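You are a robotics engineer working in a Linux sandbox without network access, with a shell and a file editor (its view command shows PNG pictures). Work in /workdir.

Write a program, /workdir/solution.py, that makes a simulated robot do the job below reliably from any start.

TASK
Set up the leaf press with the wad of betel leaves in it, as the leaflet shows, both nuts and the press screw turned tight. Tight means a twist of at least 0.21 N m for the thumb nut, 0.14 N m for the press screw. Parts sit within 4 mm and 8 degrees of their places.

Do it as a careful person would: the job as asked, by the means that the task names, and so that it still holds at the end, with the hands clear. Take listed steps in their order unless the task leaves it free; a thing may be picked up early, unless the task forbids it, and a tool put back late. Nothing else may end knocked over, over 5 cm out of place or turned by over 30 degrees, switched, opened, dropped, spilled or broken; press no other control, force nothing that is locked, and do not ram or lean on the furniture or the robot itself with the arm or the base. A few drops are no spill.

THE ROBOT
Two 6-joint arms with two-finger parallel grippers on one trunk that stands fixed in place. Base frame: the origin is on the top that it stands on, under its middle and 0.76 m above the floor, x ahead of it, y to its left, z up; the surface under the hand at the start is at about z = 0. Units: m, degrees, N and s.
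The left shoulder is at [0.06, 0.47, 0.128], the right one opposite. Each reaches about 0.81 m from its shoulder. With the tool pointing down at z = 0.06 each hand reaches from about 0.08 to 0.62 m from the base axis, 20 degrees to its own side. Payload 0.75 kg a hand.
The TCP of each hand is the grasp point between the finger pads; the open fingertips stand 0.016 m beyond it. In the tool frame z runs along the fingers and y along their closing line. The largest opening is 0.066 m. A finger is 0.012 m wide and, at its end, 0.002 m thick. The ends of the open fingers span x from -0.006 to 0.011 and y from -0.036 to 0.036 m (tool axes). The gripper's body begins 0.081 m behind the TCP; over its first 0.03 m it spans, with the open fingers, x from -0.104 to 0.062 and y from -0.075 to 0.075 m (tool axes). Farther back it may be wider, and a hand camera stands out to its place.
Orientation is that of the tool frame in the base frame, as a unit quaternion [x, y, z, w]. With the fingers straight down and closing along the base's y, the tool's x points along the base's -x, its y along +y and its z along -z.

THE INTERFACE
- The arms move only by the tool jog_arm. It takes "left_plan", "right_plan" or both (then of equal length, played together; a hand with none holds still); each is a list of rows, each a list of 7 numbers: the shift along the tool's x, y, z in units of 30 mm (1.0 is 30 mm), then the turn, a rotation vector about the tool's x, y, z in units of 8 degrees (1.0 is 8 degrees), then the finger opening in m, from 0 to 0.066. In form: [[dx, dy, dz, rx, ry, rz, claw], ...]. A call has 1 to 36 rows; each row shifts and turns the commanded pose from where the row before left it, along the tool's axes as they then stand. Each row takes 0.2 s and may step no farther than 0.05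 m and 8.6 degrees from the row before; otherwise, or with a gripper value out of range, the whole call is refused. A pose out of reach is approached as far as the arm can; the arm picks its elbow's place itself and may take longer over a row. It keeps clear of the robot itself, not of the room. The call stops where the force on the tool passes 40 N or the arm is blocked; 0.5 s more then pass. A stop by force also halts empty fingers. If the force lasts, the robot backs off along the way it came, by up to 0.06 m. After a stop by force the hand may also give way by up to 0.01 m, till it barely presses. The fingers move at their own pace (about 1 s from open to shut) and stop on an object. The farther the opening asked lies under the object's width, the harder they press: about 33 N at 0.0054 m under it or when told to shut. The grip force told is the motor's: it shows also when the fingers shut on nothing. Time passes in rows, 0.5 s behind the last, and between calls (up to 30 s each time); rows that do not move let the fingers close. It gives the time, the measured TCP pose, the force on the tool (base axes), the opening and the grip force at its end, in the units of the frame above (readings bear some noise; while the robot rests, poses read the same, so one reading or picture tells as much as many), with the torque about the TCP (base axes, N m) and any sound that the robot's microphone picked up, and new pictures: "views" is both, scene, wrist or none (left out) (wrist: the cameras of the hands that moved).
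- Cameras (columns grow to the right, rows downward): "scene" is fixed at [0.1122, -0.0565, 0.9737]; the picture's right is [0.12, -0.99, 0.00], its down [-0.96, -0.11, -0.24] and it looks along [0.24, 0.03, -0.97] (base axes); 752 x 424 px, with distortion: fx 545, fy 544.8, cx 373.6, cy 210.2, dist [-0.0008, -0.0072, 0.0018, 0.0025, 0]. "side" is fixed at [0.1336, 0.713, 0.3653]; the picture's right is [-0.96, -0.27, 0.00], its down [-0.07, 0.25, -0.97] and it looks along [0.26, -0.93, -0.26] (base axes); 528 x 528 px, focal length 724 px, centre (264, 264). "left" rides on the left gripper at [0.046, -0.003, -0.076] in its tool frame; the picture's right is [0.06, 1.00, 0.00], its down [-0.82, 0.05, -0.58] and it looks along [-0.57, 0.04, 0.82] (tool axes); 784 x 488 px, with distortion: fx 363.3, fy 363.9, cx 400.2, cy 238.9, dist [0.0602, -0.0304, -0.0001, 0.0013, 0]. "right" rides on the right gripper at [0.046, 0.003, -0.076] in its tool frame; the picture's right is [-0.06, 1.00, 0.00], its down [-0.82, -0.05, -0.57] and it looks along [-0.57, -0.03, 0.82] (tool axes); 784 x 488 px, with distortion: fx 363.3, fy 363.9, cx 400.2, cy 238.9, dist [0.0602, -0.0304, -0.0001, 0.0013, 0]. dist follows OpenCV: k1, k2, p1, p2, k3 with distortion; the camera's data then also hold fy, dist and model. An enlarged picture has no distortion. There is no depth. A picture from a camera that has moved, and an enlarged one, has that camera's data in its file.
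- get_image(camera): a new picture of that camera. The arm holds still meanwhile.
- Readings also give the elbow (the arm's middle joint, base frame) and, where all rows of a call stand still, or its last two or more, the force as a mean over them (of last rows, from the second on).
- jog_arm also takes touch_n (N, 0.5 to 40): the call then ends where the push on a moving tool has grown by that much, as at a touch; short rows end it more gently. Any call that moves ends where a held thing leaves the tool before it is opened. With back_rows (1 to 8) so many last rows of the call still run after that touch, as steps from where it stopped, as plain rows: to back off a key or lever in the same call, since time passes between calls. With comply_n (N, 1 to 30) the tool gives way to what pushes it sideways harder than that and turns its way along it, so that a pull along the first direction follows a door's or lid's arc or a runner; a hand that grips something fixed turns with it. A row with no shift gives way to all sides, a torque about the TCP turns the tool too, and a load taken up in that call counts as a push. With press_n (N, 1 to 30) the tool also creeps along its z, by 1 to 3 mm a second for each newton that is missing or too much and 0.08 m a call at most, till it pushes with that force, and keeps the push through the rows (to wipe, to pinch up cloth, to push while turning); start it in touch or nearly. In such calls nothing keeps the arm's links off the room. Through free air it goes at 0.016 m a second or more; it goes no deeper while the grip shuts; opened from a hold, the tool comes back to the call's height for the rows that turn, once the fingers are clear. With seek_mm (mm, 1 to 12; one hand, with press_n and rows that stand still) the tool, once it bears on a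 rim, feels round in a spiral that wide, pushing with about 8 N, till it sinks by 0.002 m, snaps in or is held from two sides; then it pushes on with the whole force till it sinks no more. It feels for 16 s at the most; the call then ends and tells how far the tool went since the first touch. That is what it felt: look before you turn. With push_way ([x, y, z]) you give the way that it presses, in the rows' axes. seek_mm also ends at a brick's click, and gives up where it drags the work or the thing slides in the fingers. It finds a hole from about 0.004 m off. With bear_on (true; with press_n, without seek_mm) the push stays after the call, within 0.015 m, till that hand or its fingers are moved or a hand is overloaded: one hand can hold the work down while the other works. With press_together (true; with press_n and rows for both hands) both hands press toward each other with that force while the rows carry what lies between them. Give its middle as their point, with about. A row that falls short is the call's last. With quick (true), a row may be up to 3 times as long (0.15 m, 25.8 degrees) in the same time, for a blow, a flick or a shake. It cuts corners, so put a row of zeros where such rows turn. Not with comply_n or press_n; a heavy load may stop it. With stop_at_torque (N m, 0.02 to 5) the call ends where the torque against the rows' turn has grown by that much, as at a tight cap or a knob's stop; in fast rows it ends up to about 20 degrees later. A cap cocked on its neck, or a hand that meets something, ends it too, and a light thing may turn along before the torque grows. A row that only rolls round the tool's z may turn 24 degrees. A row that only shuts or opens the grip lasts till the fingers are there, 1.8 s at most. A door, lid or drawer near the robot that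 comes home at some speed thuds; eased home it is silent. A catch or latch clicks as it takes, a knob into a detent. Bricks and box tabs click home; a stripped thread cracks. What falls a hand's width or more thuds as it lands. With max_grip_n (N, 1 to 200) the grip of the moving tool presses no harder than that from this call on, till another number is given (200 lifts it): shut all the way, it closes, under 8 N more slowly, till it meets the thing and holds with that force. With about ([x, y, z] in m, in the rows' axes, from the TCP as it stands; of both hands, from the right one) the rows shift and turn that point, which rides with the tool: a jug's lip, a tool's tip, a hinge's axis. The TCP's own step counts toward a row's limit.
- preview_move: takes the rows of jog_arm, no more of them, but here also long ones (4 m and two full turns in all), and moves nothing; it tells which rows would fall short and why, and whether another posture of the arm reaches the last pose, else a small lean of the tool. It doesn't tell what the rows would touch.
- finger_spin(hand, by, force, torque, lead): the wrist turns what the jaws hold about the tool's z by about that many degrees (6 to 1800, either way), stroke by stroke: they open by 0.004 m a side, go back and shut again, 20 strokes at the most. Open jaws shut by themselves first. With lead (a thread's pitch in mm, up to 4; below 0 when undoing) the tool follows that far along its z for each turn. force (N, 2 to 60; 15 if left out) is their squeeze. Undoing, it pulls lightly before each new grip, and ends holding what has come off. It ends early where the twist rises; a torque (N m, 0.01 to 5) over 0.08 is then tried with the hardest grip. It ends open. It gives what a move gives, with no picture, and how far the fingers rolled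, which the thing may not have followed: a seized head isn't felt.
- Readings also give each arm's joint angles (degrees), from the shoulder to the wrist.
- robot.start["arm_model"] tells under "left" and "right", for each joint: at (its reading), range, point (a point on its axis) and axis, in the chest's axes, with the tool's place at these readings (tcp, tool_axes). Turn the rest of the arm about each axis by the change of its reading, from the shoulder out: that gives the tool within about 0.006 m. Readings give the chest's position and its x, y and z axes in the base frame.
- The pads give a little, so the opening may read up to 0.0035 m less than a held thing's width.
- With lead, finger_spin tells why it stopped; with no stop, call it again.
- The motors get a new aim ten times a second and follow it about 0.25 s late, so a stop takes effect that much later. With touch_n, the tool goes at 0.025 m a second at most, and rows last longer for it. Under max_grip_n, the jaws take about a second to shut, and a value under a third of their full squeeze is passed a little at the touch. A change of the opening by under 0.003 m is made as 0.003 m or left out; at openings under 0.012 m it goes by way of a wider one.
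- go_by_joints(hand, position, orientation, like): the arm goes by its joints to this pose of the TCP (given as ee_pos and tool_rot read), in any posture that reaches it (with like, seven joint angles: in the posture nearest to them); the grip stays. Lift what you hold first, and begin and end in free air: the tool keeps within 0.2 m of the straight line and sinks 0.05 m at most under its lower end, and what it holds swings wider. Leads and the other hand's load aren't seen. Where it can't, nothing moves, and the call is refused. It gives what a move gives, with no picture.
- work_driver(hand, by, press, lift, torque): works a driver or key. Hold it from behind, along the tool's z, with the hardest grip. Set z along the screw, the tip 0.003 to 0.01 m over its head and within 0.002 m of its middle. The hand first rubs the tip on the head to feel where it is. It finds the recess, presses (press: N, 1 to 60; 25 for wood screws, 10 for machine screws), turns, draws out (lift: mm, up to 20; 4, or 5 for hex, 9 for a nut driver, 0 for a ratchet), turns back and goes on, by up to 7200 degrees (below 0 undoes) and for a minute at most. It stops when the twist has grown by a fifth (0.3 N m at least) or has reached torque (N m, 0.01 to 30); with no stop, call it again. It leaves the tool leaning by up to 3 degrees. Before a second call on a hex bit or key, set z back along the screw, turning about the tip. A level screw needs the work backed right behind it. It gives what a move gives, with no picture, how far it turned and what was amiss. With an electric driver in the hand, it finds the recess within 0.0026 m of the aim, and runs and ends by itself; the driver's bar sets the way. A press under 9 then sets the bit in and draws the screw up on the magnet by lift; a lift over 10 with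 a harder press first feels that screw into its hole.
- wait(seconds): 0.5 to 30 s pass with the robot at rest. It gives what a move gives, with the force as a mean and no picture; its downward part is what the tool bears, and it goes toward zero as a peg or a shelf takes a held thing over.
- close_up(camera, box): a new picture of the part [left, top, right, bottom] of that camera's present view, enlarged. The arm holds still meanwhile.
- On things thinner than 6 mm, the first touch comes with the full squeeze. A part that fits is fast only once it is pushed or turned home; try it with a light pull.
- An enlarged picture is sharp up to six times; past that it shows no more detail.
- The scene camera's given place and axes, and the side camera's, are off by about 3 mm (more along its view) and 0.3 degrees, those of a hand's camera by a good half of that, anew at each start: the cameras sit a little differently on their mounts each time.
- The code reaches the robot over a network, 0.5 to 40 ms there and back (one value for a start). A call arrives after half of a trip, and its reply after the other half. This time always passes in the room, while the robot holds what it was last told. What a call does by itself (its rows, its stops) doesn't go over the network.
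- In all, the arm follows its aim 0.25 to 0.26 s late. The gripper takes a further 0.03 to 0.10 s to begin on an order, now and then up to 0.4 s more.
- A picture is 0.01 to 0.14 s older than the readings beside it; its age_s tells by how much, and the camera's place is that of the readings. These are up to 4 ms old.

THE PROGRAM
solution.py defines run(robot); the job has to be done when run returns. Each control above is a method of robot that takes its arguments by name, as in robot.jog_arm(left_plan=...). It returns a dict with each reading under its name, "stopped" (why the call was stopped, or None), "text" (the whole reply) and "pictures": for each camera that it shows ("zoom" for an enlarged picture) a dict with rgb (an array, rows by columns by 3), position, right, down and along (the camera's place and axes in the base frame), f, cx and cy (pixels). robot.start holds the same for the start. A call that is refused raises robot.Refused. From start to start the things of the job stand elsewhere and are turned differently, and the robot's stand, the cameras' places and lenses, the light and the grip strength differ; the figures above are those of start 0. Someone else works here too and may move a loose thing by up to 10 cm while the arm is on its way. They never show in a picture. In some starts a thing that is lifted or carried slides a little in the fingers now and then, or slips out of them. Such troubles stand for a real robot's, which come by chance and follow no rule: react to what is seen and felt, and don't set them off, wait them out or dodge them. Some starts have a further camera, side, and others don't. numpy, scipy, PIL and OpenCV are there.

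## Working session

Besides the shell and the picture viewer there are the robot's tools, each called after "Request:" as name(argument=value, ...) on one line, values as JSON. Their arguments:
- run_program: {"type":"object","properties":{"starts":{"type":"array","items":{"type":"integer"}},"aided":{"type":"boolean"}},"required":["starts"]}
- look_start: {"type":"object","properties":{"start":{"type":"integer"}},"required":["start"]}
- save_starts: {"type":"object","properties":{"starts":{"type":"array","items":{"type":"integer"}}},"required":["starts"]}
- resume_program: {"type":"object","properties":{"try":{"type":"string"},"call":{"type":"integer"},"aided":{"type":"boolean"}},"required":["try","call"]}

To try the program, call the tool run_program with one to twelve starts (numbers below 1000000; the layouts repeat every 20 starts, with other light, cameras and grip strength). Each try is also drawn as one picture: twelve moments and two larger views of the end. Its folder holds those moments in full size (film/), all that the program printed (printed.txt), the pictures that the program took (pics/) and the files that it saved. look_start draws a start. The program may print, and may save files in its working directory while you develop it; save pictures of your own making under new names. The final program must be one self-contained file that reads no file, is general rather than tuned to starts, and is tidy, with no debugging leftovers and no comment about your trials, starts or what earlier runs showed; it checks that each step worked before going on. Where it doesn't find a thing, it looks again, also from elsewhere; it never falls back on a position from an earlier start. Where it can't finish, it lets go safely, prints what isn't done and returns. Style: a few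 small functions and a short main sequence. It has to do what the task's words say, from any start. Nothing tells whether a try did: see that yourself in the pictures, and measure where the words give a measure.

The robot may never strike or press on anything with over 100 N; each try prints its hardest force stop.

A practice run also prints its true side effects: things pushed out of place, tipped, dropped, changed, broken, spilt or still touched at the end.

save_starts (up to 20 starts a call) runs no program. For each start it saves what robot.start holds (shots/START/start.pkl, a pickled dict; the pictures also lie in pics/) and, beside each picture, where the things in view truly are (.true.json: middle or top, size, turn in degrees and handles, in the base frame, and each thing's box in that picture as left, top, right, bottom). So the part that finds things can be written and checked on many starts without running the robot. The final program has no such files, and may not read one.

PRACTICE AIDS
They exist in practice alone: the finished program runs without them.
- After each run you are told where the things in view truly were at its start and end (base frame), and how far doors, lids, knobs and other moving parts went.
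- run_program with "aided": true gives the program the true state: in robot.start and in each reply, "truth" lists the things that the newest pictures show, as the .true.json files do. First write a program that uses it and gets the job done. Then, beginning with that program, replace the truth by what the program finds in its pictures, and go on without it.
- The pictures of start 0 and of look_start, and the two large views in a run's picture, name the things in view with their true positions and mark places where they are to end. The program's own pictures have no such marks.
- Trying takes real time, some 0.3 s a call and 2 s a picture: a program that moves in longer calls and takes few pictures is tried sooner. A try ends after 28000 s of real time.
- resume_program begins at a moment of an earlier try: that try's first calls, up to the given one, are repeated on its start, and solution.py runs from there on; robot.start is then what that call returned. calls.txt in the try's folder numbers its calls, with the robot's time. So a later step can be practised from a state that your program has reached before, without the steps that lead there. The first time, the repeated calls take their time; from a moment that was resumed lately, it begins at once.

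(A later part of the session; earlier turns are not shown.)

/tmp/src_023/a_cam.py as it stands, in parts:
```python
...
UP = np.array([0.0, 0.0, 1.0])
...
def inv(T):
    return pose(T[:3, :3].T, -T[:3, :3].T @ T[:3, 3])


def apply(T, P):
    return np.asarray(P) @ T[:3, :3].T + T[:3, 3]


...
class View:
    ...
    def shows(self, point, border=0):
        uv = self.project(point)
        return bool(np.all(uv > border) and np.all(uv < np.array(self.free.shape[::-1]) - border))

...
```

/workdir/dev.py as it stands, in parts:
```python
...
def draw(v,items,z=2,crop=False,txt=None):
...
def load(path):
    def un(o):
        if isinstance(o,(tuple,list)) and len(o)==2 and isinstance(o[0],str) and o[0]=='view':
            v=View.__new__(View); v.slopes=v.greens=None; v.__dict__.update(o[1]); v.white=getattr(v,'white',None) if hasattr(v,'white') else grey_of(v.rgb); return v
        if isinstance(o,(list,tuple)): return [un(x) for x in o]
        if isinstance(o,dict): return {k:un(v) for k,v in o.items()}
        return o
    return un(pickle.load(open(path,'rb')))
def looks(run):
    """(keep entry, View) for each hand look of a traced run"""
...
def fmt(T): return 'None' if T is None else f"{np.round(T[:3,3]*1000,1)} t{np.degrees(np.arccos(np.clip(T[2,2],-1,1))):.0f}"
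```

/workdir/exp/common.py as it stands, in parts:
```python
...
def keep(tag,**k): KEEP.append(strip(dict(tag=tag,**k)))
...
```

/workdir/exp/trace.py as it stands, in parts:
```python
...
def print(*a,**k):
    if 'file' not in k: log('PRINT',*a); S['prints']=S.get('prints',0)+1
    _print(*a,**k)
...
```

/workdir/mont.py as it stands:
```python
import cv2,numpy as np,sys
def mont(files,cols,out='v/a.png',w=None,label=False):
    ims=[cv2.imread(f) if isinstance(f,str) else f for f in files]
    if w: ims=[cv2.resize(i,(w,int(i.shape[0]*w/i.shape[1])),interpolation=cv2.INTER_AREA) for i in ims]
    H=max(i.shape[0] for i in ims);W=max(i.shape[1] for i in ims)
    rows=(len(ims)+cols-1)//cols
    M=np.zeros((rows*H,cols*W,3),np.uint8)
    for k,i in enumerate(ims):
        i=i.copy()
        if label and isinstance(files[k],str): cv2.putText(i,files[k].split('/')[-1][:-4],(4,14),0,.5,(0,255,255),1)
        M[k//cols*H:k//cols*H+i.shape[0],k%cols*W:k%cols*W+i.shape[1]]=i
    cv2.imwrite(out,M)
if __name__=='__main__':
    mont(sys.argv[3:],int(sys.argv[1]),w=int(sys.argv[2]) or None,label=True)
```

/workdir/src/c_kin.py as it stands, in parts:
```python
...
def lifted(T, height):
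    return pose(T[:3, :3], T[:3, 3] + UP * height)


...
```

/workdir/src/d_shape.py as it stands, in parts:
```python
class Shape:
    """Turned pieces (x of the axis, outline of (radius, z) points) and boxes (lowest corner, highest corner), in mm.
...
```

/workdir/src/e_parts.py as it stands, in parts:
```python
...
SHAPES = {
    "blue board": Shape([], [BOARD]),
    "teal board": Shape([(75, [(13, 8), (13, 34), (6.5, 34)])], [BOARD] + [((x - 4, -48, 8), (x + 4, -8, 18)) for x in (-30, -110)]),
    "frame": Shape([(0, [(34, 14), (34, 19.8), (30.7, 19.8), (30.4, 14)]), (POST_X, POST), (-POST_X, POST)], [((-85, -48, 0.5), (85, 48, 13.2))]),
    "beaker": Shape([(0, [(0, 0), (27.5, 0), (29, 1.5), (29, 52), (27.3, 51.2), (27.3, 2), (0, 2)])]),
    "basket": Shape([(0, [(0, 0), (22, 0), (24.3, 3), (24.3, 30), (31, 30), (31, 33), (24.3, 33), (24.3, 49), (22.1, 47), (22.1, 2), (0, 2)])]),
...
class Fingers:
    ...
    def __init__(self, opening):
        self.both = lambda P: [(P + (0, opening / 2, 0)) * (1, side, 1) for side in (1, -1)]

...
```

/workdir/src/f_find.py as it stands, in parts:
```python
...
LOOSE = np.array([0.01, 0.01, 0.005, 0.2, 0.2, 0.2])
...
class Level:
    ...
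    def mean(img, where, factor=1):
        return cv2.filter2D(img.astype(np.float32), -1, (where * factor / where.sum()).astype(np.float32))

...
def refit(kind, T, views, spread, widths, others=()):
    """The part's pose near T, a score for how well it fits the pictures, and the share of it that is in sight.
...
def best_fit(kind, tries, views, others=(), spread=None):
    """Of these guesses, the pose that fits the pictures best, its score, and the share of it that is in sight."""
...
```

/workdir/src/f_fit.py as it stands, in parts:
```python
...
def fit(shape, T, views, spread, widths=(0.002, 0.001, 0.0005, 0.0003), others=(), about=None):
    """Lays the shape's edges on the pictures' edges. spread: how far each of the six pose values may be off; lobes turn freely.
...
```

View /workdir/v/a.png

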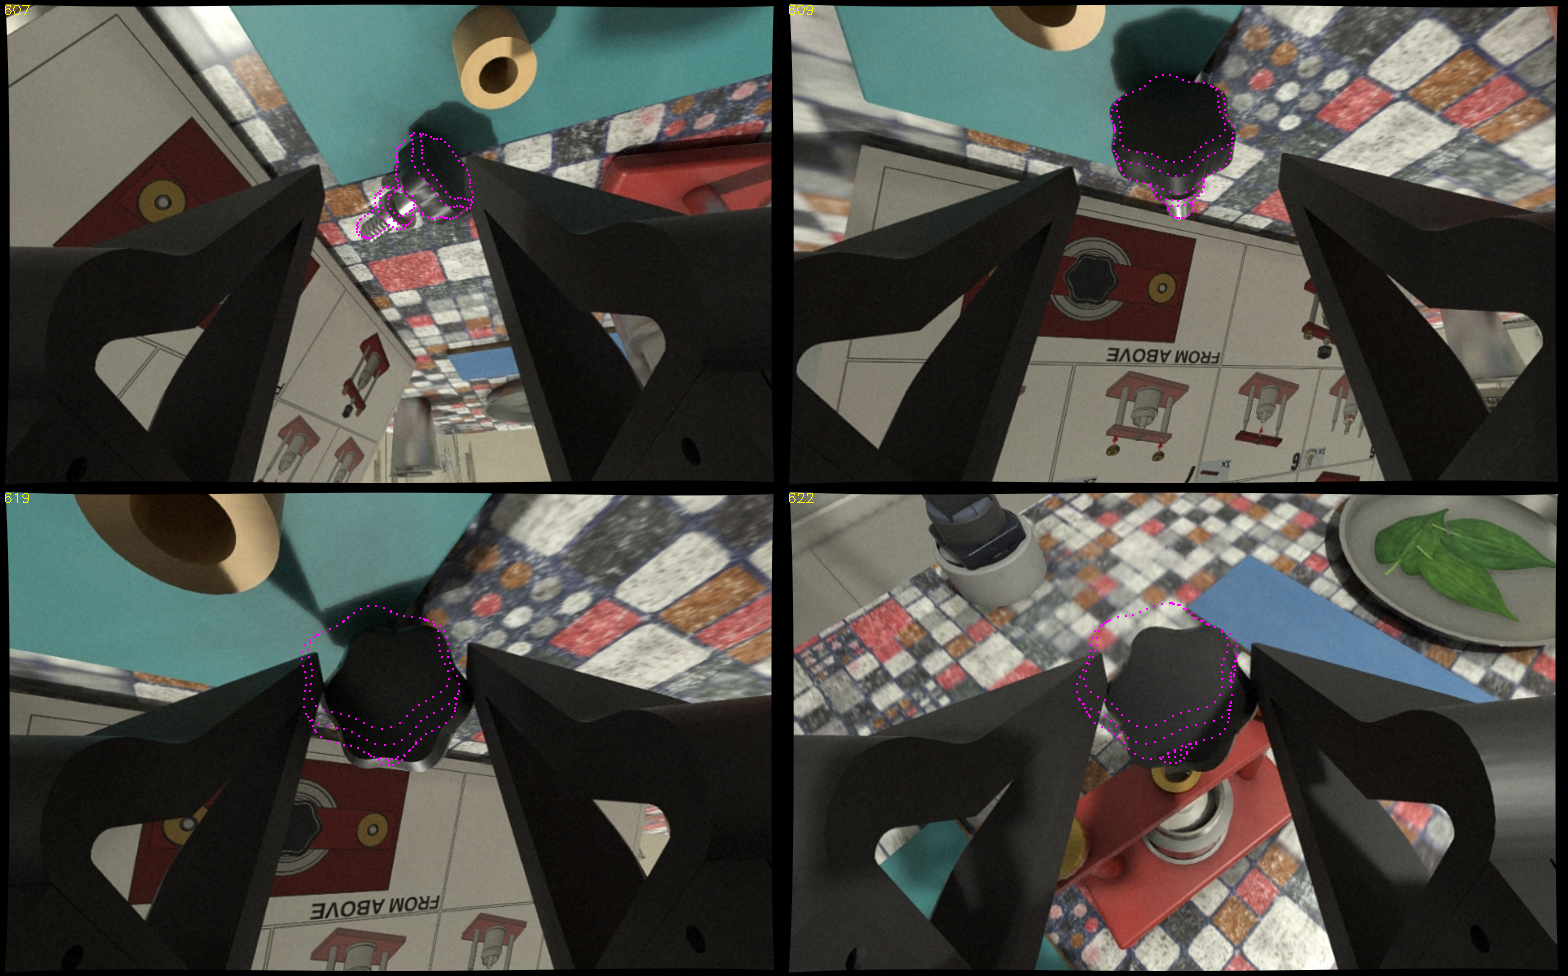

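```bash
cd /workdir && grep -n "MOUNT\|TIGHTEN\|PRINT\|END\| sits \|route" runs/025_start26/log.txt | grep -v "look\|fit" | cut -d: -f2- | cut -c1-150; SKIP="travel\|look \|fingers" ./lg 025_start26 100 230 | cut -c1-200 | head -70
```

```text
  9 === MOUNT beaker t 9 cpu 23s
 15  route beaker left lean 0 h38 SEAT 0.2s
 27  route beaker left lean 1 h39 SEAT 0.0s
 53  sits beaker True
 53 === MOUNT basket t 84 cpu 33s
 57  route basket left lean 0 h37 SEAT 0.2s
 69  route basket left lean 0 h37 SEAT 0.0s
100  sits basket True
100 === MOUNT wad t 135 cpu 42s
104  route wad left lean 0 h8 stand [415.0 140.0 0.0] t0 y0 1.8s
116  route wad left lean 1 h7 stand [415.0 140.0 0.0] t0 y0 1.8s
135  route wad left lean 0 h8 SEAT 0.2s
148  route wad left lean 0 h8 SEAT 0.0s
164  sits wad False
172  sits wad True
172 === MOUNT piston t 226 cpu 64s
176  route piston left lean 0 h32 SEAT 0.3s
189  route piston left lean 1 h32 SEAT 0.0s
216  sits piston True
216 === MOUNT crossbar t 273 cpu 71s
223  route crossbar right lean 25 h5 SEAT 0.1s
236  route crossbar right lean 25 h4 SEAT 0.0s
259  sits crossbar True
259 === MOUNT nut t 346 cpu 89s
264  route nut right lean 35 h7 SEAT 1.1s
277  route nut right lean 34 h5 SEAT 0.0s
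305 === TIGHTEN nut
401  sits nut True
401 === MOUNT nut t 593 cpu 106s
405  route nut right lean 35 h7 SEAT 1.1s
418  route nut right lean 34 h9 SEAT 0.0s
441 === TIGHTEN nut
562  sits nut False
583 === TIGHTEN nut
624  sits nut True
624 === MOUNT screw t 960 cpu 145s
646 PRINT Trying again: no way to bring the screw to its place.
698  route screw right lean 90 h51 SEAT 0.2s
709  route screw right lean 89 h49 SEAT 0.0s
736 === TIGHTEN screw
832  sits screw False
836 === TIGHTEN screw
869  sits screw False
873 === TIGHTEN screw
900  sits screw False
904 === TIGHTEN screw
932  sits screw False
936 === TIGHTEN screw
965  sits screw False
969 === TIGHTEN screw
996  sits screw False
1000 === TIGHTEN screw
1027  sits screw False
1031 === TIGHTEN screw
1062  sits screw False
1066 === TIGHTEN screw
1096  sits screw False
1100 === TIGHTEN screw
1101 END cpu 442s mem 446
100    fit sits basket 0.55/1.00 [-0.1 0.2 0.1][-0.7 -0.0 0.4] 
100  sits basket True
100 === MOUNT wad t 135 cpu 42s
104  inspect wad 0.25 0.25 0.25 0.23 best [434.9 188.6 2.3] t0 y-0 lost: []
104  route wad left lean 0 h8 stand [415.0 140.0 0.0] t0 y0 1.8s
106    fit approach wad 0.32/1.00 [-0.2 0.3 1.8][0.0 0.0 0.0] 
112   ease left -0.3 [-0.2 0.0 0.3][-0.1 -0.2 0.1] 24.8/1.0/2 20.6/2.0/2 14.0/0.7/3 7.7/2.1/3 4.4/3.0/2 -0.3/0.2/2
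115    fit check_hand wad 0.29/0.79 [-0.2 -0.2 0.0][-0.0 -0.0 0.0] 
116  route wad left lean 1 h7 stand [415.0 140.0 0.0] t0 y0 1.8s
118    fit check_hand wad 0.32/0.78 [-0.1 0.2 0.0][0.0 -0.0 0.0] 
122   ease left 0.5 [-1.1 -0.3 -0.5][0.1 0.1 -0.2] 9.6/1.6/3 2.6/1.2/2 2.2/1.6/3 0.5/1.2/2
123    fit check_hand wad 0.33/0.79 [0.1 -0.3 0.0][0.0 -0.0 0.0] 
126   ease left -0.1 [-0.7 0.5 0.1][0.1 0.0 -0.4] 3.6/1.6/3 1.3/1.2/2 -0.1/0.9/3
128   ease left 0.6 [-1.1 1.2 -0.6][0.4 0.3 -0.4] 4.8/1.1/5 0.6/1.6/4
135  inspect wad 0.42 0.42 0.42 0.19 best [416.7 135.6 -1.2] t0 y0 lost: []
135  route wad left lean 0 h8 SEAT 0.2s
137    fit approach wad 0.34/1.00 [-0.2 0.3 1.0][-0.0 -0.0 0.1] 
144   ease left -0.0 [0.1 -0.4 0.0][-0.0 0.1 -0.1] 28.4/0.7/3 19.7/0.6/1 15.2/2.4/3 8.2/0.5/2 3.2/0.8/3 1.1/2.0/3 -0.0/0.4/3
147    fit check_hand wad 0.27/0.78 [-1.9 -0.3 0.9][-0.0 0.0 0.0] loose
147    fit check_hand wad 0.24/0.78 [-1.3 -0.3 0.0][-0.0 -0.0 0.0] 
148  route wad left lean 0 h8 SEAT 0.0s
150    fit check_hand wad 0.30/0.83 [0.5 0.5 0.0][-0.0 -0.0 0.0] 
153   ease left 0.3 [0.4 0.0 -0.3][-0.2 -0.2 -0.3] 7.0/1.1/3 2.4/0.2/3 0.3/0.4/0
154    fit check_hand wad 0.30/0.83 [0.0 0.0 0.0][-0.0 -0.0 0.0] 
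156   ease left 0.4 [0.4 0.5 -0.4][0.1 0.0 0.4] 5.7/1.9/3 0.4/0.7/2
158   ease left -0.9 [-0.5 0.8 0.9][-0.2 0.0 -0.2] 2.0/0.8/2 -0.9/0.9/-0
158   ease left 0.8 [-0.5 0.8 -0.8][-0.2 0.0 -0.2] 
164    fit sits wad 0.28/1.00 [2.6 -3.4 -0.9][-0.0 -0.0 -0.1] 
164  sits wad False
169    fit confirm nut 0.21/0.42 [1.3 2.9 -0.1][-4.8 -8.7 -3.0] 
169  inspect wad 0.30 0.05 0.05 0.04 best [299.8 59.0 40.8] t0 y98 lost: []
172    fit sits wad 0.37/0.70 [2.9 -1.3 -0.3][0.0 0.0 -0.1] 
172  sits wad True
172 === MOUNT piston t 226 cpu 64s
176  inspect piston 0.59 0.59 0.59 0.18 best [259.0 233.3 8.1] t0 y-0 lost: []
176  route piston left lean 0 h32 SEAT 0.3s
178    fit approach piston 0.59/1.00 [-0.2 0.2 -0.9][0.3 -0.2 0.0] 
185   ease left -0.2 [0.6 -0.4 0.2][-0.2 -0.1 0.0] 28.0/0.8/4 23.2/1.2/2 17.4/1.6/3 10.7/1.3/3 4.1/2.4/4 1.4/0.3/3 -0.2/0.7/2
188    fit check_hand piston 0.36/0.67 [1.1 1.0 0.1][-0.1 -0.5 -0.0] loose
188    fit check_hand piston 0.36/0.68 [1.1 1.0 0.0][-0.1 -0.5 -0.0] 
189  route piston left lean 1 h32 SEAT 0.0s
191    fit check_hand piston 0.38/0.68 [-0.1 -0.2 0.0][0.2 0.0 0.0] 
194   ease left 0.8 [-1.0 0.8 -0.8][0.4 -0.0 -0.1] 6.5/0.8/0 4.1/0.5/2 0.8/1.3/2
195    fit check_hand piston 0.36/0.69 [-0.2 -0.1 1.6][0.3 0.9 -0.0] loose
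195    fit check_hand piston 0.33/0.68 [-0.1 -0.1 0.0][0.3 -0.2 0.0] 
200   ease left 0.1 [-0.5 -0.6 -0.1][-0.2 0.2 0.0] 3.9/0.9/1 -0.6/1.1/2 7.3/1.1/-5 3.2/0.3/3 0.1/0.8/2
202   ease left -0.1 [-0.2 0.7 0.1][-0.0 -0.2 -0.2] 1.6/0.5/2 -0.1/0.8/3
210   ease left -0.0 [-0.9 1.2 0.0][0.8 0.2 -0.5] 23.5/0.2/3 17.6/0.3/2 11.7/0.2/3 6.3/0.3/2 3.9/1.2/10 2.7/1.6/11 1.2/1.3/10 -0.0/1.5/11
216    fit sits piston 0.37/0.78 [1.0 -0.5 1.3][-0.4 0.1 -0.1] 
216  sits piston True
216 === MOUNT crossbar t 273 cpu 71s
223    fit confirm nut 0.21/1.00 [2.6 0.8 1.4][3.2 -16.5 -7.5] 
223    search inspect nut 0.29 0.27 0.26 0.24 best [207.4 -15.9 2.5] t1 y-0 -> None
223    fit confirm nut 0.71/1.00 [-5.1 -3.5 4.9][-10.1 14.5 0.6] 
223  inspect crossbar 0.59 0.59 0.59 0.52 best [204.5 -150.3 17.1] t0 y-1 lost: []
223  route crossbar right lean 25 h5 SEAT 0.1s
225    fit approach crossbar 0.62/0.73 [-0.7 -0.2 0.1][-0.2 -0.7 -0.1] 
```

```bash
cd /workdir && SKIP="travel\|fingers\|ease\|roll" ./lg 025_start26 826 905 | cut -c1-200 | head -40; cat > t_tmp.py <<'E'
from dev import *
ims=[]
for k,get in looks('025_start26'):
    if k['call'] in (830,832,834,836,838,869):
        v=get(); bar=[T for a,T in k['things'] if a=='crossbar'][0]
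        T=lifted(bar,-.010)
        T2,s,_=refit('screw',T,[v],np.array([.002,.002,.0001,.001,.001,1]),(.003,.0015,.0008,.0004))
        T3,s3,_=best_fit('screw',[T],[v])
        ims.append(draw(v,[(SHAPES['screw'],T2)],z=4,crop=400,txt=f"{k['call']} {s:.2f} free {s3:.2f} {fmt(T3)}"))
mont(ims,3)
E
./py t_tmp.py
```

```text
830   look l sits learnt [0.2 -0.1 0.3][-0.0 -0.1 0.1] | frame [299, 63, 72] y-82 t0; screw [299, 64, 138] y-126 t0
832   look l look_at learnt [0.0 0.2 0.1][0.0 -0.0 0.0] | screw [299, 64, 138] y-126 t0
832    fit sits screw 0.32/1.00 [-1.0 0.7 3.8][-1.3 0.5 15.8] 
832  sits screw False
834   look l look_at learnt [-0.0 -0.2 0.1][-0.0 -0.0 -0.0] | screw [299, 64, 138] y-126 t0
836   look l look_at learnt [-0.1 -0.0 0.2][-0.0 -0.0 -0.0] | screw [299, 64, 138] y-126 t0
836  inspect screw 0.27 0.16 0.16 0.14 best [298.5 59.5 108.8] t4 y-125 lost: []
836 === TIGHTEN screw
838   look l approach learnt [-0.1 -0.0 0.0][0.0 0.0 0.0] | screw [299, 64, 138] y-126 t0
838    fit approach screw 0.25/1.00 [-1.7 3.8 2.8][3.1 2.2 -1.8] 
840   look l grip learnt [0.2 -0.0 -0.5][-0.1 0.1 -0.1] | frame [299, 63, 72] y-82 t0; screw [299, 64, 138] y-126 t0
840    fit grip screw 0.29/1.00 [-0.7 -1.2 2.5][1.2 -0.4 -0.3] 
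852    ! jog_arm {'stop_at_torque': 0.1} {'stopped': 'stopped in row 2 (left hand): the torque grew by the amount asked; the commanded pose is now the measured one'}
856   look l grip learnt [0.1 0.3 0.2][0.1 0.0 0.0] | frame [299, 63, 72] y-82 t0; screw [299, 64, 138] y-128 t0
856    fit grip screw 0.31/1.00 [0.7 0.2 -0.6][0.6 0.1 -1.9] 
867   look l sits learnt [-0.1 -0.2 0.1][-0.0 0.0 0.0] | frame [299, 63, 72] y-82 t0; screw [299, 64, 138] y-129 t0
869   look l look_at learnt [0.0 -0.1 -0.0][-0.0 0.0 -0.0] | screw [299, 64, 138] y-129 t0
869    fit sits screw 0.29/1.00 [-0.8 0.6 4.4][2.0 0.6 13.5] 
869  sits screw False
871   look l look_at learnt [-0.1 0.1 0.1][0.0 -0.0 -0.0] | screw [299, 64, 138] y-129 t0
873   look l look_at learnt [-0.0 -0.0 0.0][-0.0 -0.0 0.0] | screw [299, 64, 138] y-129 t0
873  inspect screw 0.35 0.16 0.12 0.10 best [298.0 62.9 107.9] t2 y-129 lost: []
873 === TIGHTEN screw
875   look l approach learnt [-0.1 0.1 -0.1][0.0 0.0 0.1] | screw [299, 64, 138] y-129 t0
875    fit approach screw 0.38/1.00 [-1.8 -1.5 3.7][-0.7 1.1 0.3] 
877   look l grip learnt [0.1 0.2 -0.1][0.1 -0.0 -0.0] | frame [299, 63, 72] y-82 t0; screw [299, 64, 138] y-129 t0
877    fit grip screw 0.35/1.00 [0.4 -1.2 2.8][-0.0 0.2 0.2] 
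886    ! jog_arm {'stop_at_torque': 0.1} {'stopped': 'stopped in row 2 (left hand): the torque grew by the amount asked; the commanded pose is now the measured one'}
890   look l grip learnt [-0.1 -0.3 0.0][-0.0 -0.0 -0.1] | frame [299, 63, 72] y-82 t0; screw [299, 64, 138] y-128 t0
890    fit grip screw 0.35/0.98 [-0.1 -0.6 -0.6][-0.3 0.3 0.2] 
898   look l sits learnt [0.2 0.1 -0.1][0.0 -0.0 -0.0] | frame [299, 63, 72] y-82 t0; screw [299, 64, 138] y-129 t0
900   look l look_at learnt [-0.3 -0.0 0.4][-0.1 0.1 -0.0] | screw [299, 64, 138] y-129 t0
900    fit sits screw 0.29/1.00 [-0.9 0.1 4.2][1.8 0.7 12.8] 
900  sits screw False
902   look l look_at learnt [0.4 0.1 -0.1][-0.0 -0.0 0.1] | screw [299, 64, 138] y-129 t0
904   look l look_at learnt [-0.2 -0.1 -0.0][-0.0 0.0 0.0] | screw [299, 64, 138] y-129 t0
904  inspect screw 0.35 0.18 0.11 0.11 best [298.0 62.9 107.8] t2 y-129 lost: []
904 === TIGHTEN screw
```

View /workdir/v/a.png

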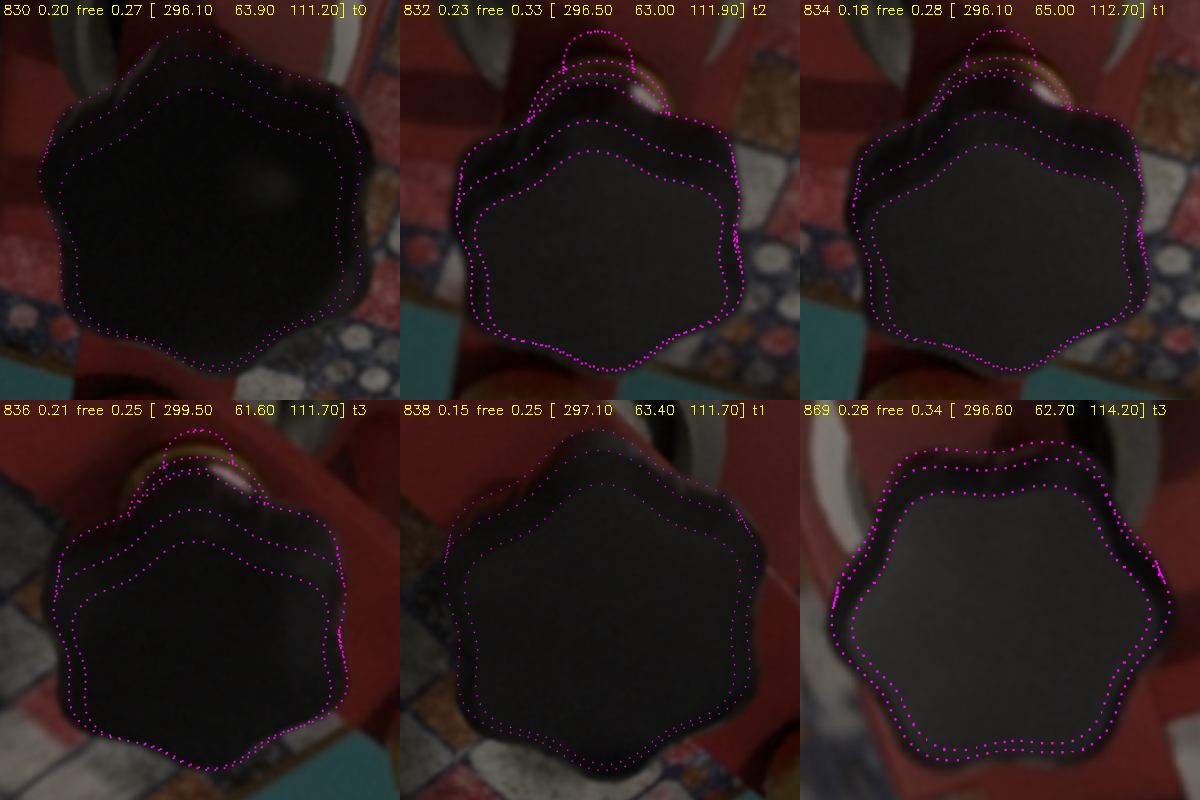

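```bash
cd /workdir && cat > t_s8.py <<'E'
from dev import *
data=[]
for run in ('025_start20','025_start26','025_start22','023_start21','023_start24','023_start27'):
    n=0
    for k,get in looks(run):
        tr=[t for t in k['truth'] if t['name']=='press screw']; m=[T for a,T in k['things'] if a=='screw']
        if not tr or not m or k['held']: continue
        c=np.array(tr[0]['centre']); T=m[0].copy()
        if np.linalg.norm(apply(T,SHAPES['screw'].middle)-c)>.008 or np.linalg.norm(k['T'][:3,3]-c)>.22: continue
        v=get()
        if not v.shows(c,60): continue
        n+=1
        if run=='025_start26' and k['call']>905: continue
        if tr[0].get('tilt',0)<3 and n%2: continue
        others=[(a,Tt) for a,Tt in k['things'] if a in('crossbar','nut')]
        T,s,sight=best_fit('screw',[T],[v],[(SHAPES[a],Tt) for a,Tt in others])
        if s>.22 and sight>.8: data.append((run,k['call'],v,T,c,tr[0].get('tilt',0),others))
pickle.dump(data,open('/tmp/screw_views.pkl','wb'))
print(len(data),sum(d[5]<3 for d in data))
E
./py t_s8.py; cat > t_s9.py <<'E'
from dev import *
import itertools
data=pickle.load(open('/tmp/screw_views.pkl','rb'))
def model(R,rt,zc,amp,zt=62,zl=46):
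    s=Shape.__new__(Shape); s.swell=lambda a,z:1+amp*np.cos(6*a)*(z>=.045)
    s.__init__([(0, [(0, 0), (4, 0), (5.8, 3.5), (5.8, 24), (11, 24), (11, 28), (6, 28), (6, zl), (rt, zl), (R, zl+zc), (R, zt-zc),(rt, zt), (0, zt)])], lobed=45)
    return s
def ev(*p):
    sh=model(*p); out=[]
    for run,call,v,T,c,tilt,others in data:
        T=T.copy(); T[2,3]+=c[2]-apply(T,UP*.031)[2]
        T2,f,_=fit(sh,T,[v],LOOSE,(.003,.0015,.0008,.0004,.0003),[(SHAPES[a],Tt) for a,Tt in others])
        out.append((tilt<3,f,(apply(T2,UP*.031)[2]-c[2])*1000))
    o=np.array(out); u=o[:,0]>0
    print(p,'up f %.3f dz %.1f±%.1f | lying f %.3f dz %.1f±%.1f'%(o[u,1].mean(),np.median(o[u,2]),o[u,2].std(),o[~u,1].mean(),np.median(o[~u,2]),o[~u,2].std()),flush=True)
for p in eval(sys.argv[1]): ev(*p)
E
time ./py t_s9.py "[(19.6,17,3,.072),(20.2,17.5,3,.072),(20.2,18.2,2,.072),(20.2,18.7,1.5,.072),(20.2,18.2,3,.072),(20.2,18.2,2,.06),(20.2,18.2,2,.085),(20.6,18.4,2,.072)]"
```

```text
29 14
(19.6, 17, 3, 0.072) up f 0.508 dz 3.8±0.8 | lying f 0.454 dz 1.5±1.3
(20.2, 17.5, 3, 0.072) up f 0.507 dz 1.0±0.6 | lying f 0.490 dz -0.1±0.8
(20.2, 18.2, 2, 0.072) up f 0.437 dz -0.7±0.7 | lying f 0.447 dz -0.7±0.5
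(20.2, 18.7, 1.5, 0.072) up f 0.390 dz -0.7±1.3 | lying f 0.408 dz -1.2±0.9
(20.2, 18.2, 3, 0.072) up f 0.446 dz -0.0±0.8 | lying f 0.453 dz -0.5±0.6
(20.2, 18.2, 2, 0.06) up f 0.396 dz -0.5±0.8 | lying f 0.438 dz -0.7±0.5
(20.2, 18.2, 2, 0.085) up f 0.405 dz -0.9±0.7 | lying f 0.443 dz -0.9±0.5
(20.6, 18.4, 2, 0.072) up f 0.436 dz -2.3±0.6 | lying f 0.440 dz -1.7±0.7
real	0m8.103s
user	0m8.105s
sys	0m0.164s
```

```bash
cd /workdir && time ./py t_s9.py "[(20.3,17.5,3,.072),(20.3,17.2,3,.072),(20.3,17.5,3.5,.072),(20.3,17.2,3.5,.072),(20.3,17.5,2.5,.072),(20.3,17.5,3,.08),(20.3,17.5,3,.065),(20.3,17.5,3,.072,62,47),(20.3,17.5,3,.072,62,45.2),(20.4,17.6,3,.076),(20.4,17.2,4,.076)]"
```

```text
(20.3, 17.5, 3, 0.072) up f 0.500 dz 0.6±0.5 | lying f 0.491 dz -0.1±0.7
(20.3, 17.2, 3, 0.072) up f 0.454 dz 0.6±0.9 | lying f 0.476 dz 0.1±1.0
(20.3, 17.5, 3.5, 0.072) up f 0.516 dz 1.0±0.5 | lying f 0.478 dz -0.0±0.9
(20.3, 17.2, 3.5, 0.072) up f 0.472 dz 1.1±0.5 | lying f 0.468 dz 0.2±1.0
(20.3, 17.5, 2.5, 0.072) up f 0.466 dz 0.1±0.5 | lying f 0.476 dz -0.2±0.6
(20.3, 17.5, 3, 0.08) up f 0.478 dz 0.4±0.3 | lying f 0.482 dz -0.2±0.8
(20.3, 17.5, 3, 0.065) up f 0.486 dz 0.7±0.5 | lying f 0.489 dz -0.1±0.7
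(20.3, 17.5, 3, 0.072, 62, 47) up f 0.492 dz 0.8±0.6 | lying f 0.450 dz -0.0±1.2
(20.3, 17.5, 3, 0.072, 62, 45.2) up f 0.488 dz 0.4±0.5 | lying f 0.463 dz -0.3±1.0
(20.4, 17.6, 3, 0.076) up f 0.490 dz -0.0±0.5 | lying f 0.489 dz -0.3±0.7
(20.4, 17.2, 4, 0.076) up f 0.448 dz 1.0±0.5 | lying f 0.446 dz 0.2±1.0
real	0m12.148s
user	0m11.706s
sys	0m0.472s
```

```bash
cd /workdir && cat t_hist.py; for r in 025_start20 025_start22 025_start26 025_start33 025_start37 023_start21 023_start23 023_start24 023_start25 023_start27 023_start28; do ./py - $r <<'E'
import pickle,sys,numpy as np
K=pickle.load(open(f'/workdir/runs/{sys.argv[1]}/keep.pkl','rb'))
def tr(k,n):
    t=[t for t in k['truth'] if t['name']==n]; return np.array(t[0]['centre'])*1000 if t else None
last=None
for i,k in enumerate(K):
    if k['held'] and k['held'][0]=='wad': last=i
k,k2=K[last],K[last+1]
tool=k['T']@np.linalg.inv(k['eye']); ih=k['held'][1]
w=(tool@ih)[:3,3]*1000; b=[T for a,T in k['things'] if a=='basket'][0][:3,3]*1000
d=tr(k2,'betel leaf wad')-tr(k2,'strainer basket')
print(sys.argv[1],'model-truth wad',np.round(w[:2]-tr(k,'betel leaf wad')[:2],1),'basket',np.round(b[:2]-tr(k,'strainer basket')[:2],1),'after: wad-basket',d[:2],'in tool',np.round(np.r_[d[:2],0]@tool[:3,:3],1)[:2],'basket-frame',(tr(k2,'strainer basket')-tr(k2,'leaf press frame'))[:2],'in_hand',np.round(ih[:3,3]*1000,1),'w',k['width'],[t.get('tilt',0) for t in k['truth'] if t['name']=='betel leaf wad'])
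E
done
```

```text
from dev import *
run=sys.argv[1]; last={}
for k in pickle.load(open(f'runs/{run}/keep.pkl','rb')):
    seen={}
    for t in k['truth']:
        n=NAMES.get(t['name'],t['name'])
        if len(sys.argv)>2 and not any(a in n for a in sys.argv[2:]): continue
        c=np.array(t['centre']); L=last.setdefault(n,[])
        if not any(np.linalg.norm(c-o)<.004 for o in L):
            L.append(c); print(k['call'],n,[round(x*1000) for x in c],'y',t.get('yaw'),'t',t.get('tilt'))
025_start20 model-truth wad [ 3.2 -8.6] basket [ 4.  -8.6] after: wad-basket [3. 0.] in tool [0.1 3. ] basket-frame [ 1. -2.] in_hand [ 6.3 -0.2 23.5] w 0.0319 [0]
025_start22 model-truth wad [-4.8  1. ] basket [-3.6  1.4] after: wad-basket [-1. -2.] in tool [-1. -2.] basket-frame [2. 1.] in_hand [ 3.7 -1.  24.1] w 0.0323 [0]
025_start26 model-truth wad [-0.3 -2.4] basket [-2.  -1.4] after: wad-basket [ 2. -2.] in tool [-1.8  2.2] basket-frame [0. 0.] in_hand [ 2.3  1.2 24.9] w 0.0321 [0]
025_start33 model-truth wad [-3.6 -4.8] basket [-3.8 -5. ] after: wad-basket [0. 1.] in tool [-1.   0.1] basket-frame [ 2. -1.] in_hand [-2.2  0.5 22.7] w 0.0322 [0]
025_start37 model-truth wad [6.9 2.6] basket [6.1 3.1] after: wad-basket [ 4. -2.] in tool [0.1 4.5] basket-frame [2. 0.] in_hand [ 6.4  1.1 26. ] w 0.0321 [0]
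023_start21 model-truth wad [-7.1  5.8] basket [-6.8  5.5] after: wad-basket [-1. -1.] in tool [-1.4 -0. ] basket-frame [0. 2.] in_hand [ 4.   0.3 24.3] w 0.0328 [0]
023_start23 model-truth wad [1.2 0.2] basket [2.3 1.4] after: wad-basket [ 1. -2.] in tool [-0.8  2.1] basket-frame [2. 2.] in_hand [ 1.8 -0.2 26.9] w 0.0324 [0]
023_start24 model-truth wad [-2.  -3.2] basket [-2.3 -2.9] after: wad-basket [1. 1.] in tool [ 0.3 -1.4] basket-frame [-2. -2.] in_hand [ 2.5 -0.3 22.3] w 0.0315 [0]
023_start25 model-truth wad [ 9.5 -2.9] basket [ 8.2 -2.6] after: wad-basket [-2. -1.] in tool [-1.7 -1.5] basket-frame [2. 1.] in_hand [ 3.5  1.  24.3] w 0.0317 [0]
023_start27 model-truth wad [ 6.6 -0.9] basket [ 6.1 -1.6] after: wad-basket [ 0. -1.] in tool [-0.9  0.4] basket-frame [2. 0.] in_hand [ 3.6  0.1 24.9] w 0.0322 [0]
023_start28 model-truth wad [-1.1 -2.9] basket [-1.8 -3.5] after: wad-basket [0. 3.] in tool [ 2.7 -1.3] basket-frame [2. 0.] in_hand [ 3.7  0.8 24.2] w 0.0312 [0]
```

View /workdir/start0/pics/000_side.png

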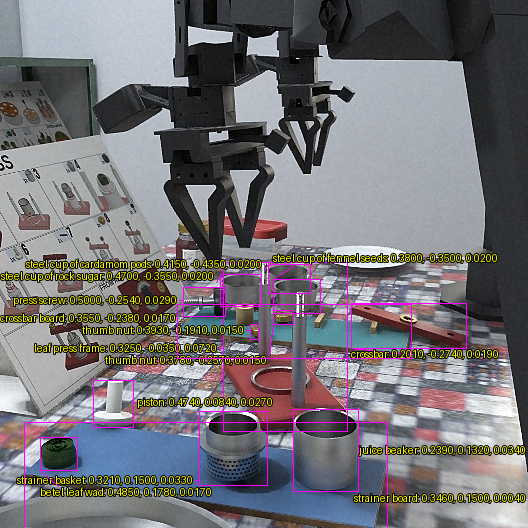

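```bash
cd /workdir; python3 -c "
import json;d=json.load(open('shots/0/pics/000_scene.true.json'));print({k:(v if k!='things' else len(v)) for k,v in d.items()})"; ls runs/025_start20 | tr '\n' ' '; tail -5 runs/025_start20/printed.txt
```

```text
{'time_s': 0.0, 'things': 16}
calls.txt ck139.pkl ck259.pkl ck295.pkl ck336.pkl ck436.pkl ck473.pkl ck49.pkl ck586.pkl ck627.pkl ck730.pkl ck9.pkl ck92.pkl cloth.pkl film film.png keep.pkl log.txt pics printed.txt solution.py Trying again: the piston isn't where it was.
```

```bash
cd /workdir && SKIP="fingers\|travel" W=190 ./lg 025_start26 625 700 | head -48; echo; SKIP="fingers\|travel" W=190 ./lg 025_start37 92 230 | grep -v "ease\|check_hand" | head -60
```

```text
627   look r look_at learnt [1.1 -0.2 0.4][-0.0 -0.2 -0.0] | screw [445, -92, 30] y-94 t92
629   look r look_at learnt [-0.4 0.2 0.1][0.0 0.1 -0.0] | screw [445, -92, 30] y-94 t92
629  inspect screw 0.14 0.13 0.13 0.11 best [477.3 -142.8 25.2] t93 y-168 lost: ['screw']
637    search survey frame 0.48 0.33 0.09 0.07 best [298.6 62.1 -0.0] t0 y97 
637  survey sightings frame [299, 63, 72] y-82 t0; beaker [300, 62, 42] y-15 t0; basket [299, 63, 63] y-66 t0; wad [302, 60, 51] y-79 t0; piston [300, 63, 82] y-147 t0; crossbar [299, 64, 12
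637    search sightings screw 0.22 0.21 0.20 best [303.3 -463.6 71.8] t176 y-173 
639   look r look_at learnt [0.2 -0.3 -0.2][-0.2 -0.2 0.1] | screw [445, -92, 30] y-94 t92
641   look r look_at learnt [-0.6 -0.1 -0.2][0.0 0.1 -0.1] | screw [445, -92, 30] y-94 t92
641  inspect screw 0.09 0.08 0.08 0.07 best [274.4 -447.8 20.6] t92 y-115 lost: ['screw']
644   look l look_at learnt [0.0 -0.2 0.2][0.0 -0.0 0.0] | screw [445, -92, 30] y-94 t92
646   look l look_at learnt [-0.0 0.1 -0.3][-0.0 0.1 0.0] | screw [445, -92, 30] y-94 t92
646    fit confirm frame 0.47/0.40 [-1.5 -1.3 0.0][-0.0 -0.0 0.2] 
646  inspect screw 0.27 0.18 0.13 0.11 best [288.4 71.4 72.5] t177 y-164 lost: []
646 PRINT Trying again: no way to bring the screw to its place.
650  inspect screw  lost: ['screw']
658    search survey frame 0.47 0.33 0.09 0.08 best [298.2 61.2 0.0] t0 y97 
658  survey sightings frame [299, 63, 72] y-82 t0; beaker [300, 62, 42] y-15 t0; basket [299, 63, 63] y-66 t0; wad [302, 60, 51] y-79 t0; piston [300, 63, 82] y-147 t0; crossbar [299, 64, 12
658    search sightings screw 0.22 0.22 0.21 0.20 best [366.0 -505.8 22.1] t94 y-171 
660   look r look_at learnt [0.6 0.3 0.0][-0.0 -0.1 0.1] | screw [445, -92, 30] y-94 t92
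662   look r look_at learnt [-0.2 -0.5 0.4][-0.0 -0.0 0.0] | screw [445, -92, 30] y-94 t92
662  inspect screw 0.10 0.10 0.08 0.08 best [341.0 -484.3 25.1] t89 y1 lost: ['screw']
665   look l look_at learnt [0.2 -0.0 0.3][-0.1 -0.1 -0.1] | screw [445, -92, 30] y-94 t92
667   look l look_at learnt [-0.3 0.1 -0.2][0.1 0.1 -0.0] | screw [445, -92, 30] y-94 t92
667    fit confirm frame 0.47/0.40 [-1.0 -0.5 -0.0][-0.0 -0.0 1.0] 
667  inspect screw 0.17 0.12 0.12 0.10 best [291.7 31.9 70.6] t173 y169 lost: ['screw']
667    search sightings screw 0.24 0.22 0.19 0.18 best [354.6 -482.1 30.4] t96 y-178 
670   look r look_at learnt [0.2 0.2 -0.5][0.0 0.0 0.0] | screw [445, -92, 30] y-94 t92
672   look r look_at learnt [-0.6 -0.2 0.3][0.1 0.1 -0.1] | screw [445, -92, 30] y-94 t92
672  inspect screw 0.10 0.10 0.10 0.09 best [336.3 -463.3 27.9] t84 y113 lost: ['screw']
672    search sightings screw 0.24 0.22 0.19 0.18 best [354.6 -482.1 30.4] t96 y-178 
674   look r look_at learnt [0.2 -0.1 0.1][0.0 -0.1 -0.1] | screw [445, -92, 30] y-94 t92
676   look r look_at learnt [0.1 -0.5 -0.1][-0.1 0.0 0.0] | screw [445, -92, 30] y-94 t92
676  inspect screw 0.09 0.09 0.08 0.08 best [376.6 -438.4 72.7] t176 y158 lost: ['screw']
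676    search sightings screw 0.24 0.22 0.19 0.18 best [354.6 -482.1 30.4] t96 y-178 
678   look r look_at learnt [-0.1 -0.0 -0.1][-0.0 0.0 0.1] | screw [445, -92, 30] y-94 t92
680   look r look_at learnt [-0.0 0.4 0.2][0.1 0.1 -0.1] | screw [445, -92, 30] y-94 t92
680  inspect screw 0.12 0.10 0.09 0.08 best [317.8 -453.4 80.6] t171 y139 lost: ['screw']
682   look r look_at learnt [-0.5 0.1 0.2][0.0 0.1 0.1] | screw [445, -92, 30] y-94 t92
682    search sightings screw 0.17 0.14 0.14 0.12 best [273.9 -134.6 18.4] t94 y2 -> None
684   look r look_at learnt [-0.0 0.0 0.3][-0.0 -0.1 -0.0] | screw [445, -92, 30] y-94 t92
684    search sightings screw 0.18 0.16 0.16 0.16 best [319.7 -373.5 34.5] t88 y-178 -> None
686   look r look_at learnt [-0.1 -0.2 -0.3][-0.0 0.1 0.0] | screw [445, -92, 30] y-94 t92
686    search sightings screw 0.23 0.17 0.17 0.16 best [550.9 -91.4 65.0] t165 y155 
687  inspect screw  lost: ['screw']
690   look r look_at learnt [-0.3 0.7 -0.2][0.1 0.0 0.1] | screw [445, -92, 30] y-94 t92
690    search sightings screw 0.14 0.13 0.10 0.10 best [194.9 -139.0 31.8] t104 y23 -> None
692   look r look_at learnt [0.1 -0.1 -0.0][0.0 -0.1 -0.0] | screw [445, -92, 30] y-94 t92
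692    search sightings screw 0.17 0.14 0.13 0.13 best [276.0 43.0 71.1] t167 y162 -> None

 92   look l sits learnt [0.0 0.2 -0.3][0.1 0.0 0.0] | basket [298, -51, 63] y-166 t0
 94   look l look_at learnt [0.3 0.0 0.2][0.0 -0.1 -0.1] | basket [298, -51, 63] y-166 t0
 94    fit sits basket 0.59/0.94 [1.1 -0.4 -0.1][0.4 0.1 0.2] 
 94  sits basket True
 94 === MOUNT wad t 134 cpu 42s
 96   look l look_at learnt [0.6 0.4 -0.0][-0.0 -0.0 -0.0] | wad [364, 120, 17] y173 t0
 98   look l look_at learnt [-0.1 -0.3 -0.5][-0.1 0.0 0.0] | wad [364, 120, 17] y173 t0
 98  inspect wad 0.42 0.42 0.42 0.32 best [369.9 122.8 7.5] t0 y-0 lost: []
 98  route wad left lean 15 h8 SEAT 0.2s
100   look l approach learnt [0.0 -0.1 -0.4][-0.0 0.1 -0.0] | wad [364, 120, 17] y173 t0
100    fit approach wad 0.45/1.00 [-0.8 -0.1 -1.1][-0.0 -0.0 -0.0] 
113  route wad left lean 15 h10 SEAT 0.0s
115    fit confirm basket 0.49/0.67 [1.1 -1.5 -0.0][-0.0 0.0 0.0] 
129   look l sits learnt [-0.1 -0.0 0.1][-0.0 -0.0 -0.0] | wad [302, -53, 51] y-119 t0
131   look l look_at learnt [-0.3 0.2 -0.1][-0.0 0.0 0.2] | wad [302, -53, 51] y-119 t0
131    fit sits wad 0.44/0.67 [3.9 -1.2 1.6][0.0 -0.0 0.1] 
131  sits wad False
133   look l look_at learnt [0.2 -0.2 0.2][-0.0 -0.1 -0.0] | wad [302, -53, 51] y-119 t0
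136   look l look_at learnt [-0.6 -0.3 -0.4][-0.0 0.1 0.1] | wad [302, -53, 51] y-119 t0
136  inspect wad 0.36 0.09 0.05 0.04 best [307.6 -49.1 41.9] t0 y68 lost: []
137   look l sits learnt [0.2 -0.2 0.1][-0.1 -0.0 0.0] | wad [302, -53, 51] y-119 t0
140   look l look_at learnt [0.1 0.9 0.2][0.2 -0.0 0.1] | wad [302, -53, 51] y-119 t0
140    fit sits wad 0.33/0.78 [3.7 -1.1 1.2][0.0 -0.0 -0.1] 
140  sits wad False
140 PRINT Trying again: no way to bring the wad to its place.
145   look l look_at learnt [-0.4 -0.3 0.1][-0.1 0.2 -0.1] | wad [302, -53, 51] y-119 t0
147   look l look_at learnt [0.1 -0.5 0.0][-0.1 -0.1 0.1] | wad [302, -53, 51] y-119 t0
147  inspect wad 0.27 0.05 0.02 0.00 best [307.5 -49.4 42.4] t0 y67 lost: []
148   look l sits learnt [0.1 0.1 -0.5][0.0 0.0 0.0] | wad [302, -53, 51] y-119 t0
151   look l look_at learnt [0.2 0.5 0.4][0.1 -0.1 0.2] | wad [302, -53, 51] y-119 t0
151    fit sits wad 0.34/0.82 [3.7 -1.2 0.9][0.0 -0.0 -0.1] 
151  sits wad True
151 === MOUNT piston t 236 cpu 62s
153   look l look_at learnt [1.6 0.3 1.0][-0.2 -0.1 -0.1] | piston [441, 138, 30] y-89 t0
155   look l look_at learnt [-0.2 0.3 -0.4][-0.0 0.1 -0.1] | piston [441, 138, 30] y-89 t0
155  inspect piston 0.60 0.60 0.60 0.20 best [446.9 142.0 8.1] t0 y-0 lost: []
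155  route piston left lean 15 h31 SEAT 0.3s
157   look l approach learnt [-0.6 0.8 -0.6][0.1 0.1 -0.2] | piston [441, 138, 30] y-89 t0
157    fit approach piston 0.62/1.00 [0.1 -0.0 -1.5][0.6 -0.9 0.0] 
168  route piston left lean 14 h31 SEAT 0.0s
193   look l sits learnt [0.1 0.2 -0.4][0.1 -0.0 0.0] | piston [299, -51, 82] y-130 t0
195   look l look_at learnt [-0.6 -0.0 0.1][0.0 0.1 -0.1] | piston [299, -51, 82] y-130 t0
195    fit sits piston 0.64/0.96 [1.1 -0.0 1.6][0.1 0.0 -0.2] 
195  sits piston True
195 === MOUNT crossbar t 289 cpu 69s
198   look r look_at learnt [2.2 7.0 1.7][1.5 -0.8 -2.4] | crossbar [197, -296, 16] y0 t51
200   look r look_at learnt [-0.2 0.8 -1.2][0.1 0.1 -0.0] | crossbar [197, -296, 16] y0 t51
202   look r look_at learnt [0.2 0.4 0.5][-0.2 -0.2 0.0] | crossbar [197, -296, 16] y0 t51
202    fit confirm nut 0.45/1.00 [-1.6 -1.1 -2.5][-3.6 11.1 -1.3] 
202  inspect crossbar 0.47 0.47 0.47 0.37 best [202.0 -286.5 10.3] t51 y-0 lost: []
202 PRINT Trying again: no way to bring the crossbar to its place.
207   look r look_at learnt [0.1 0.1 0.0][0.0 -0.0 0.1] | crossbar [197, -296, 16] y0 t51
209   look r look_at learnt [-0.3 -0.1 -0.3][0.1 0.1 -0.2] | crossbar [197, -296, 16] y0 t51
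209    fit confirm nut 0.45/1.00 [-1.7 -0.8 -2.7][-3.4 11.0 -1.2] 
209  inspect crossbar 0.47 0.47 0.47 0.39 best [202.0 -286.5 10.2] t51 y180 lost: []
209 PRINT Trying again: no way to bring the crossbar to its place.
214   look r look_at learnt [0.0 0.1 -0.0][0.1 -0.1 -0.0] | crossbar [197, -296, 16] y0 t51
216   look r look_at learnt [0.2 -0.1 0.2][-0.1 -0.1 0.2] | crossbar [197, -296, 16] y0 t51
216    fit confirm nut 0.46/1.00 [-1.7 -0.9 -2.7][-3.5 11.0 -1.3] 
216  inspect crossbar 0.47 0.47 0.47 0.39 best [202.1 -286.6 10.4] t51 y180 lost: []
```

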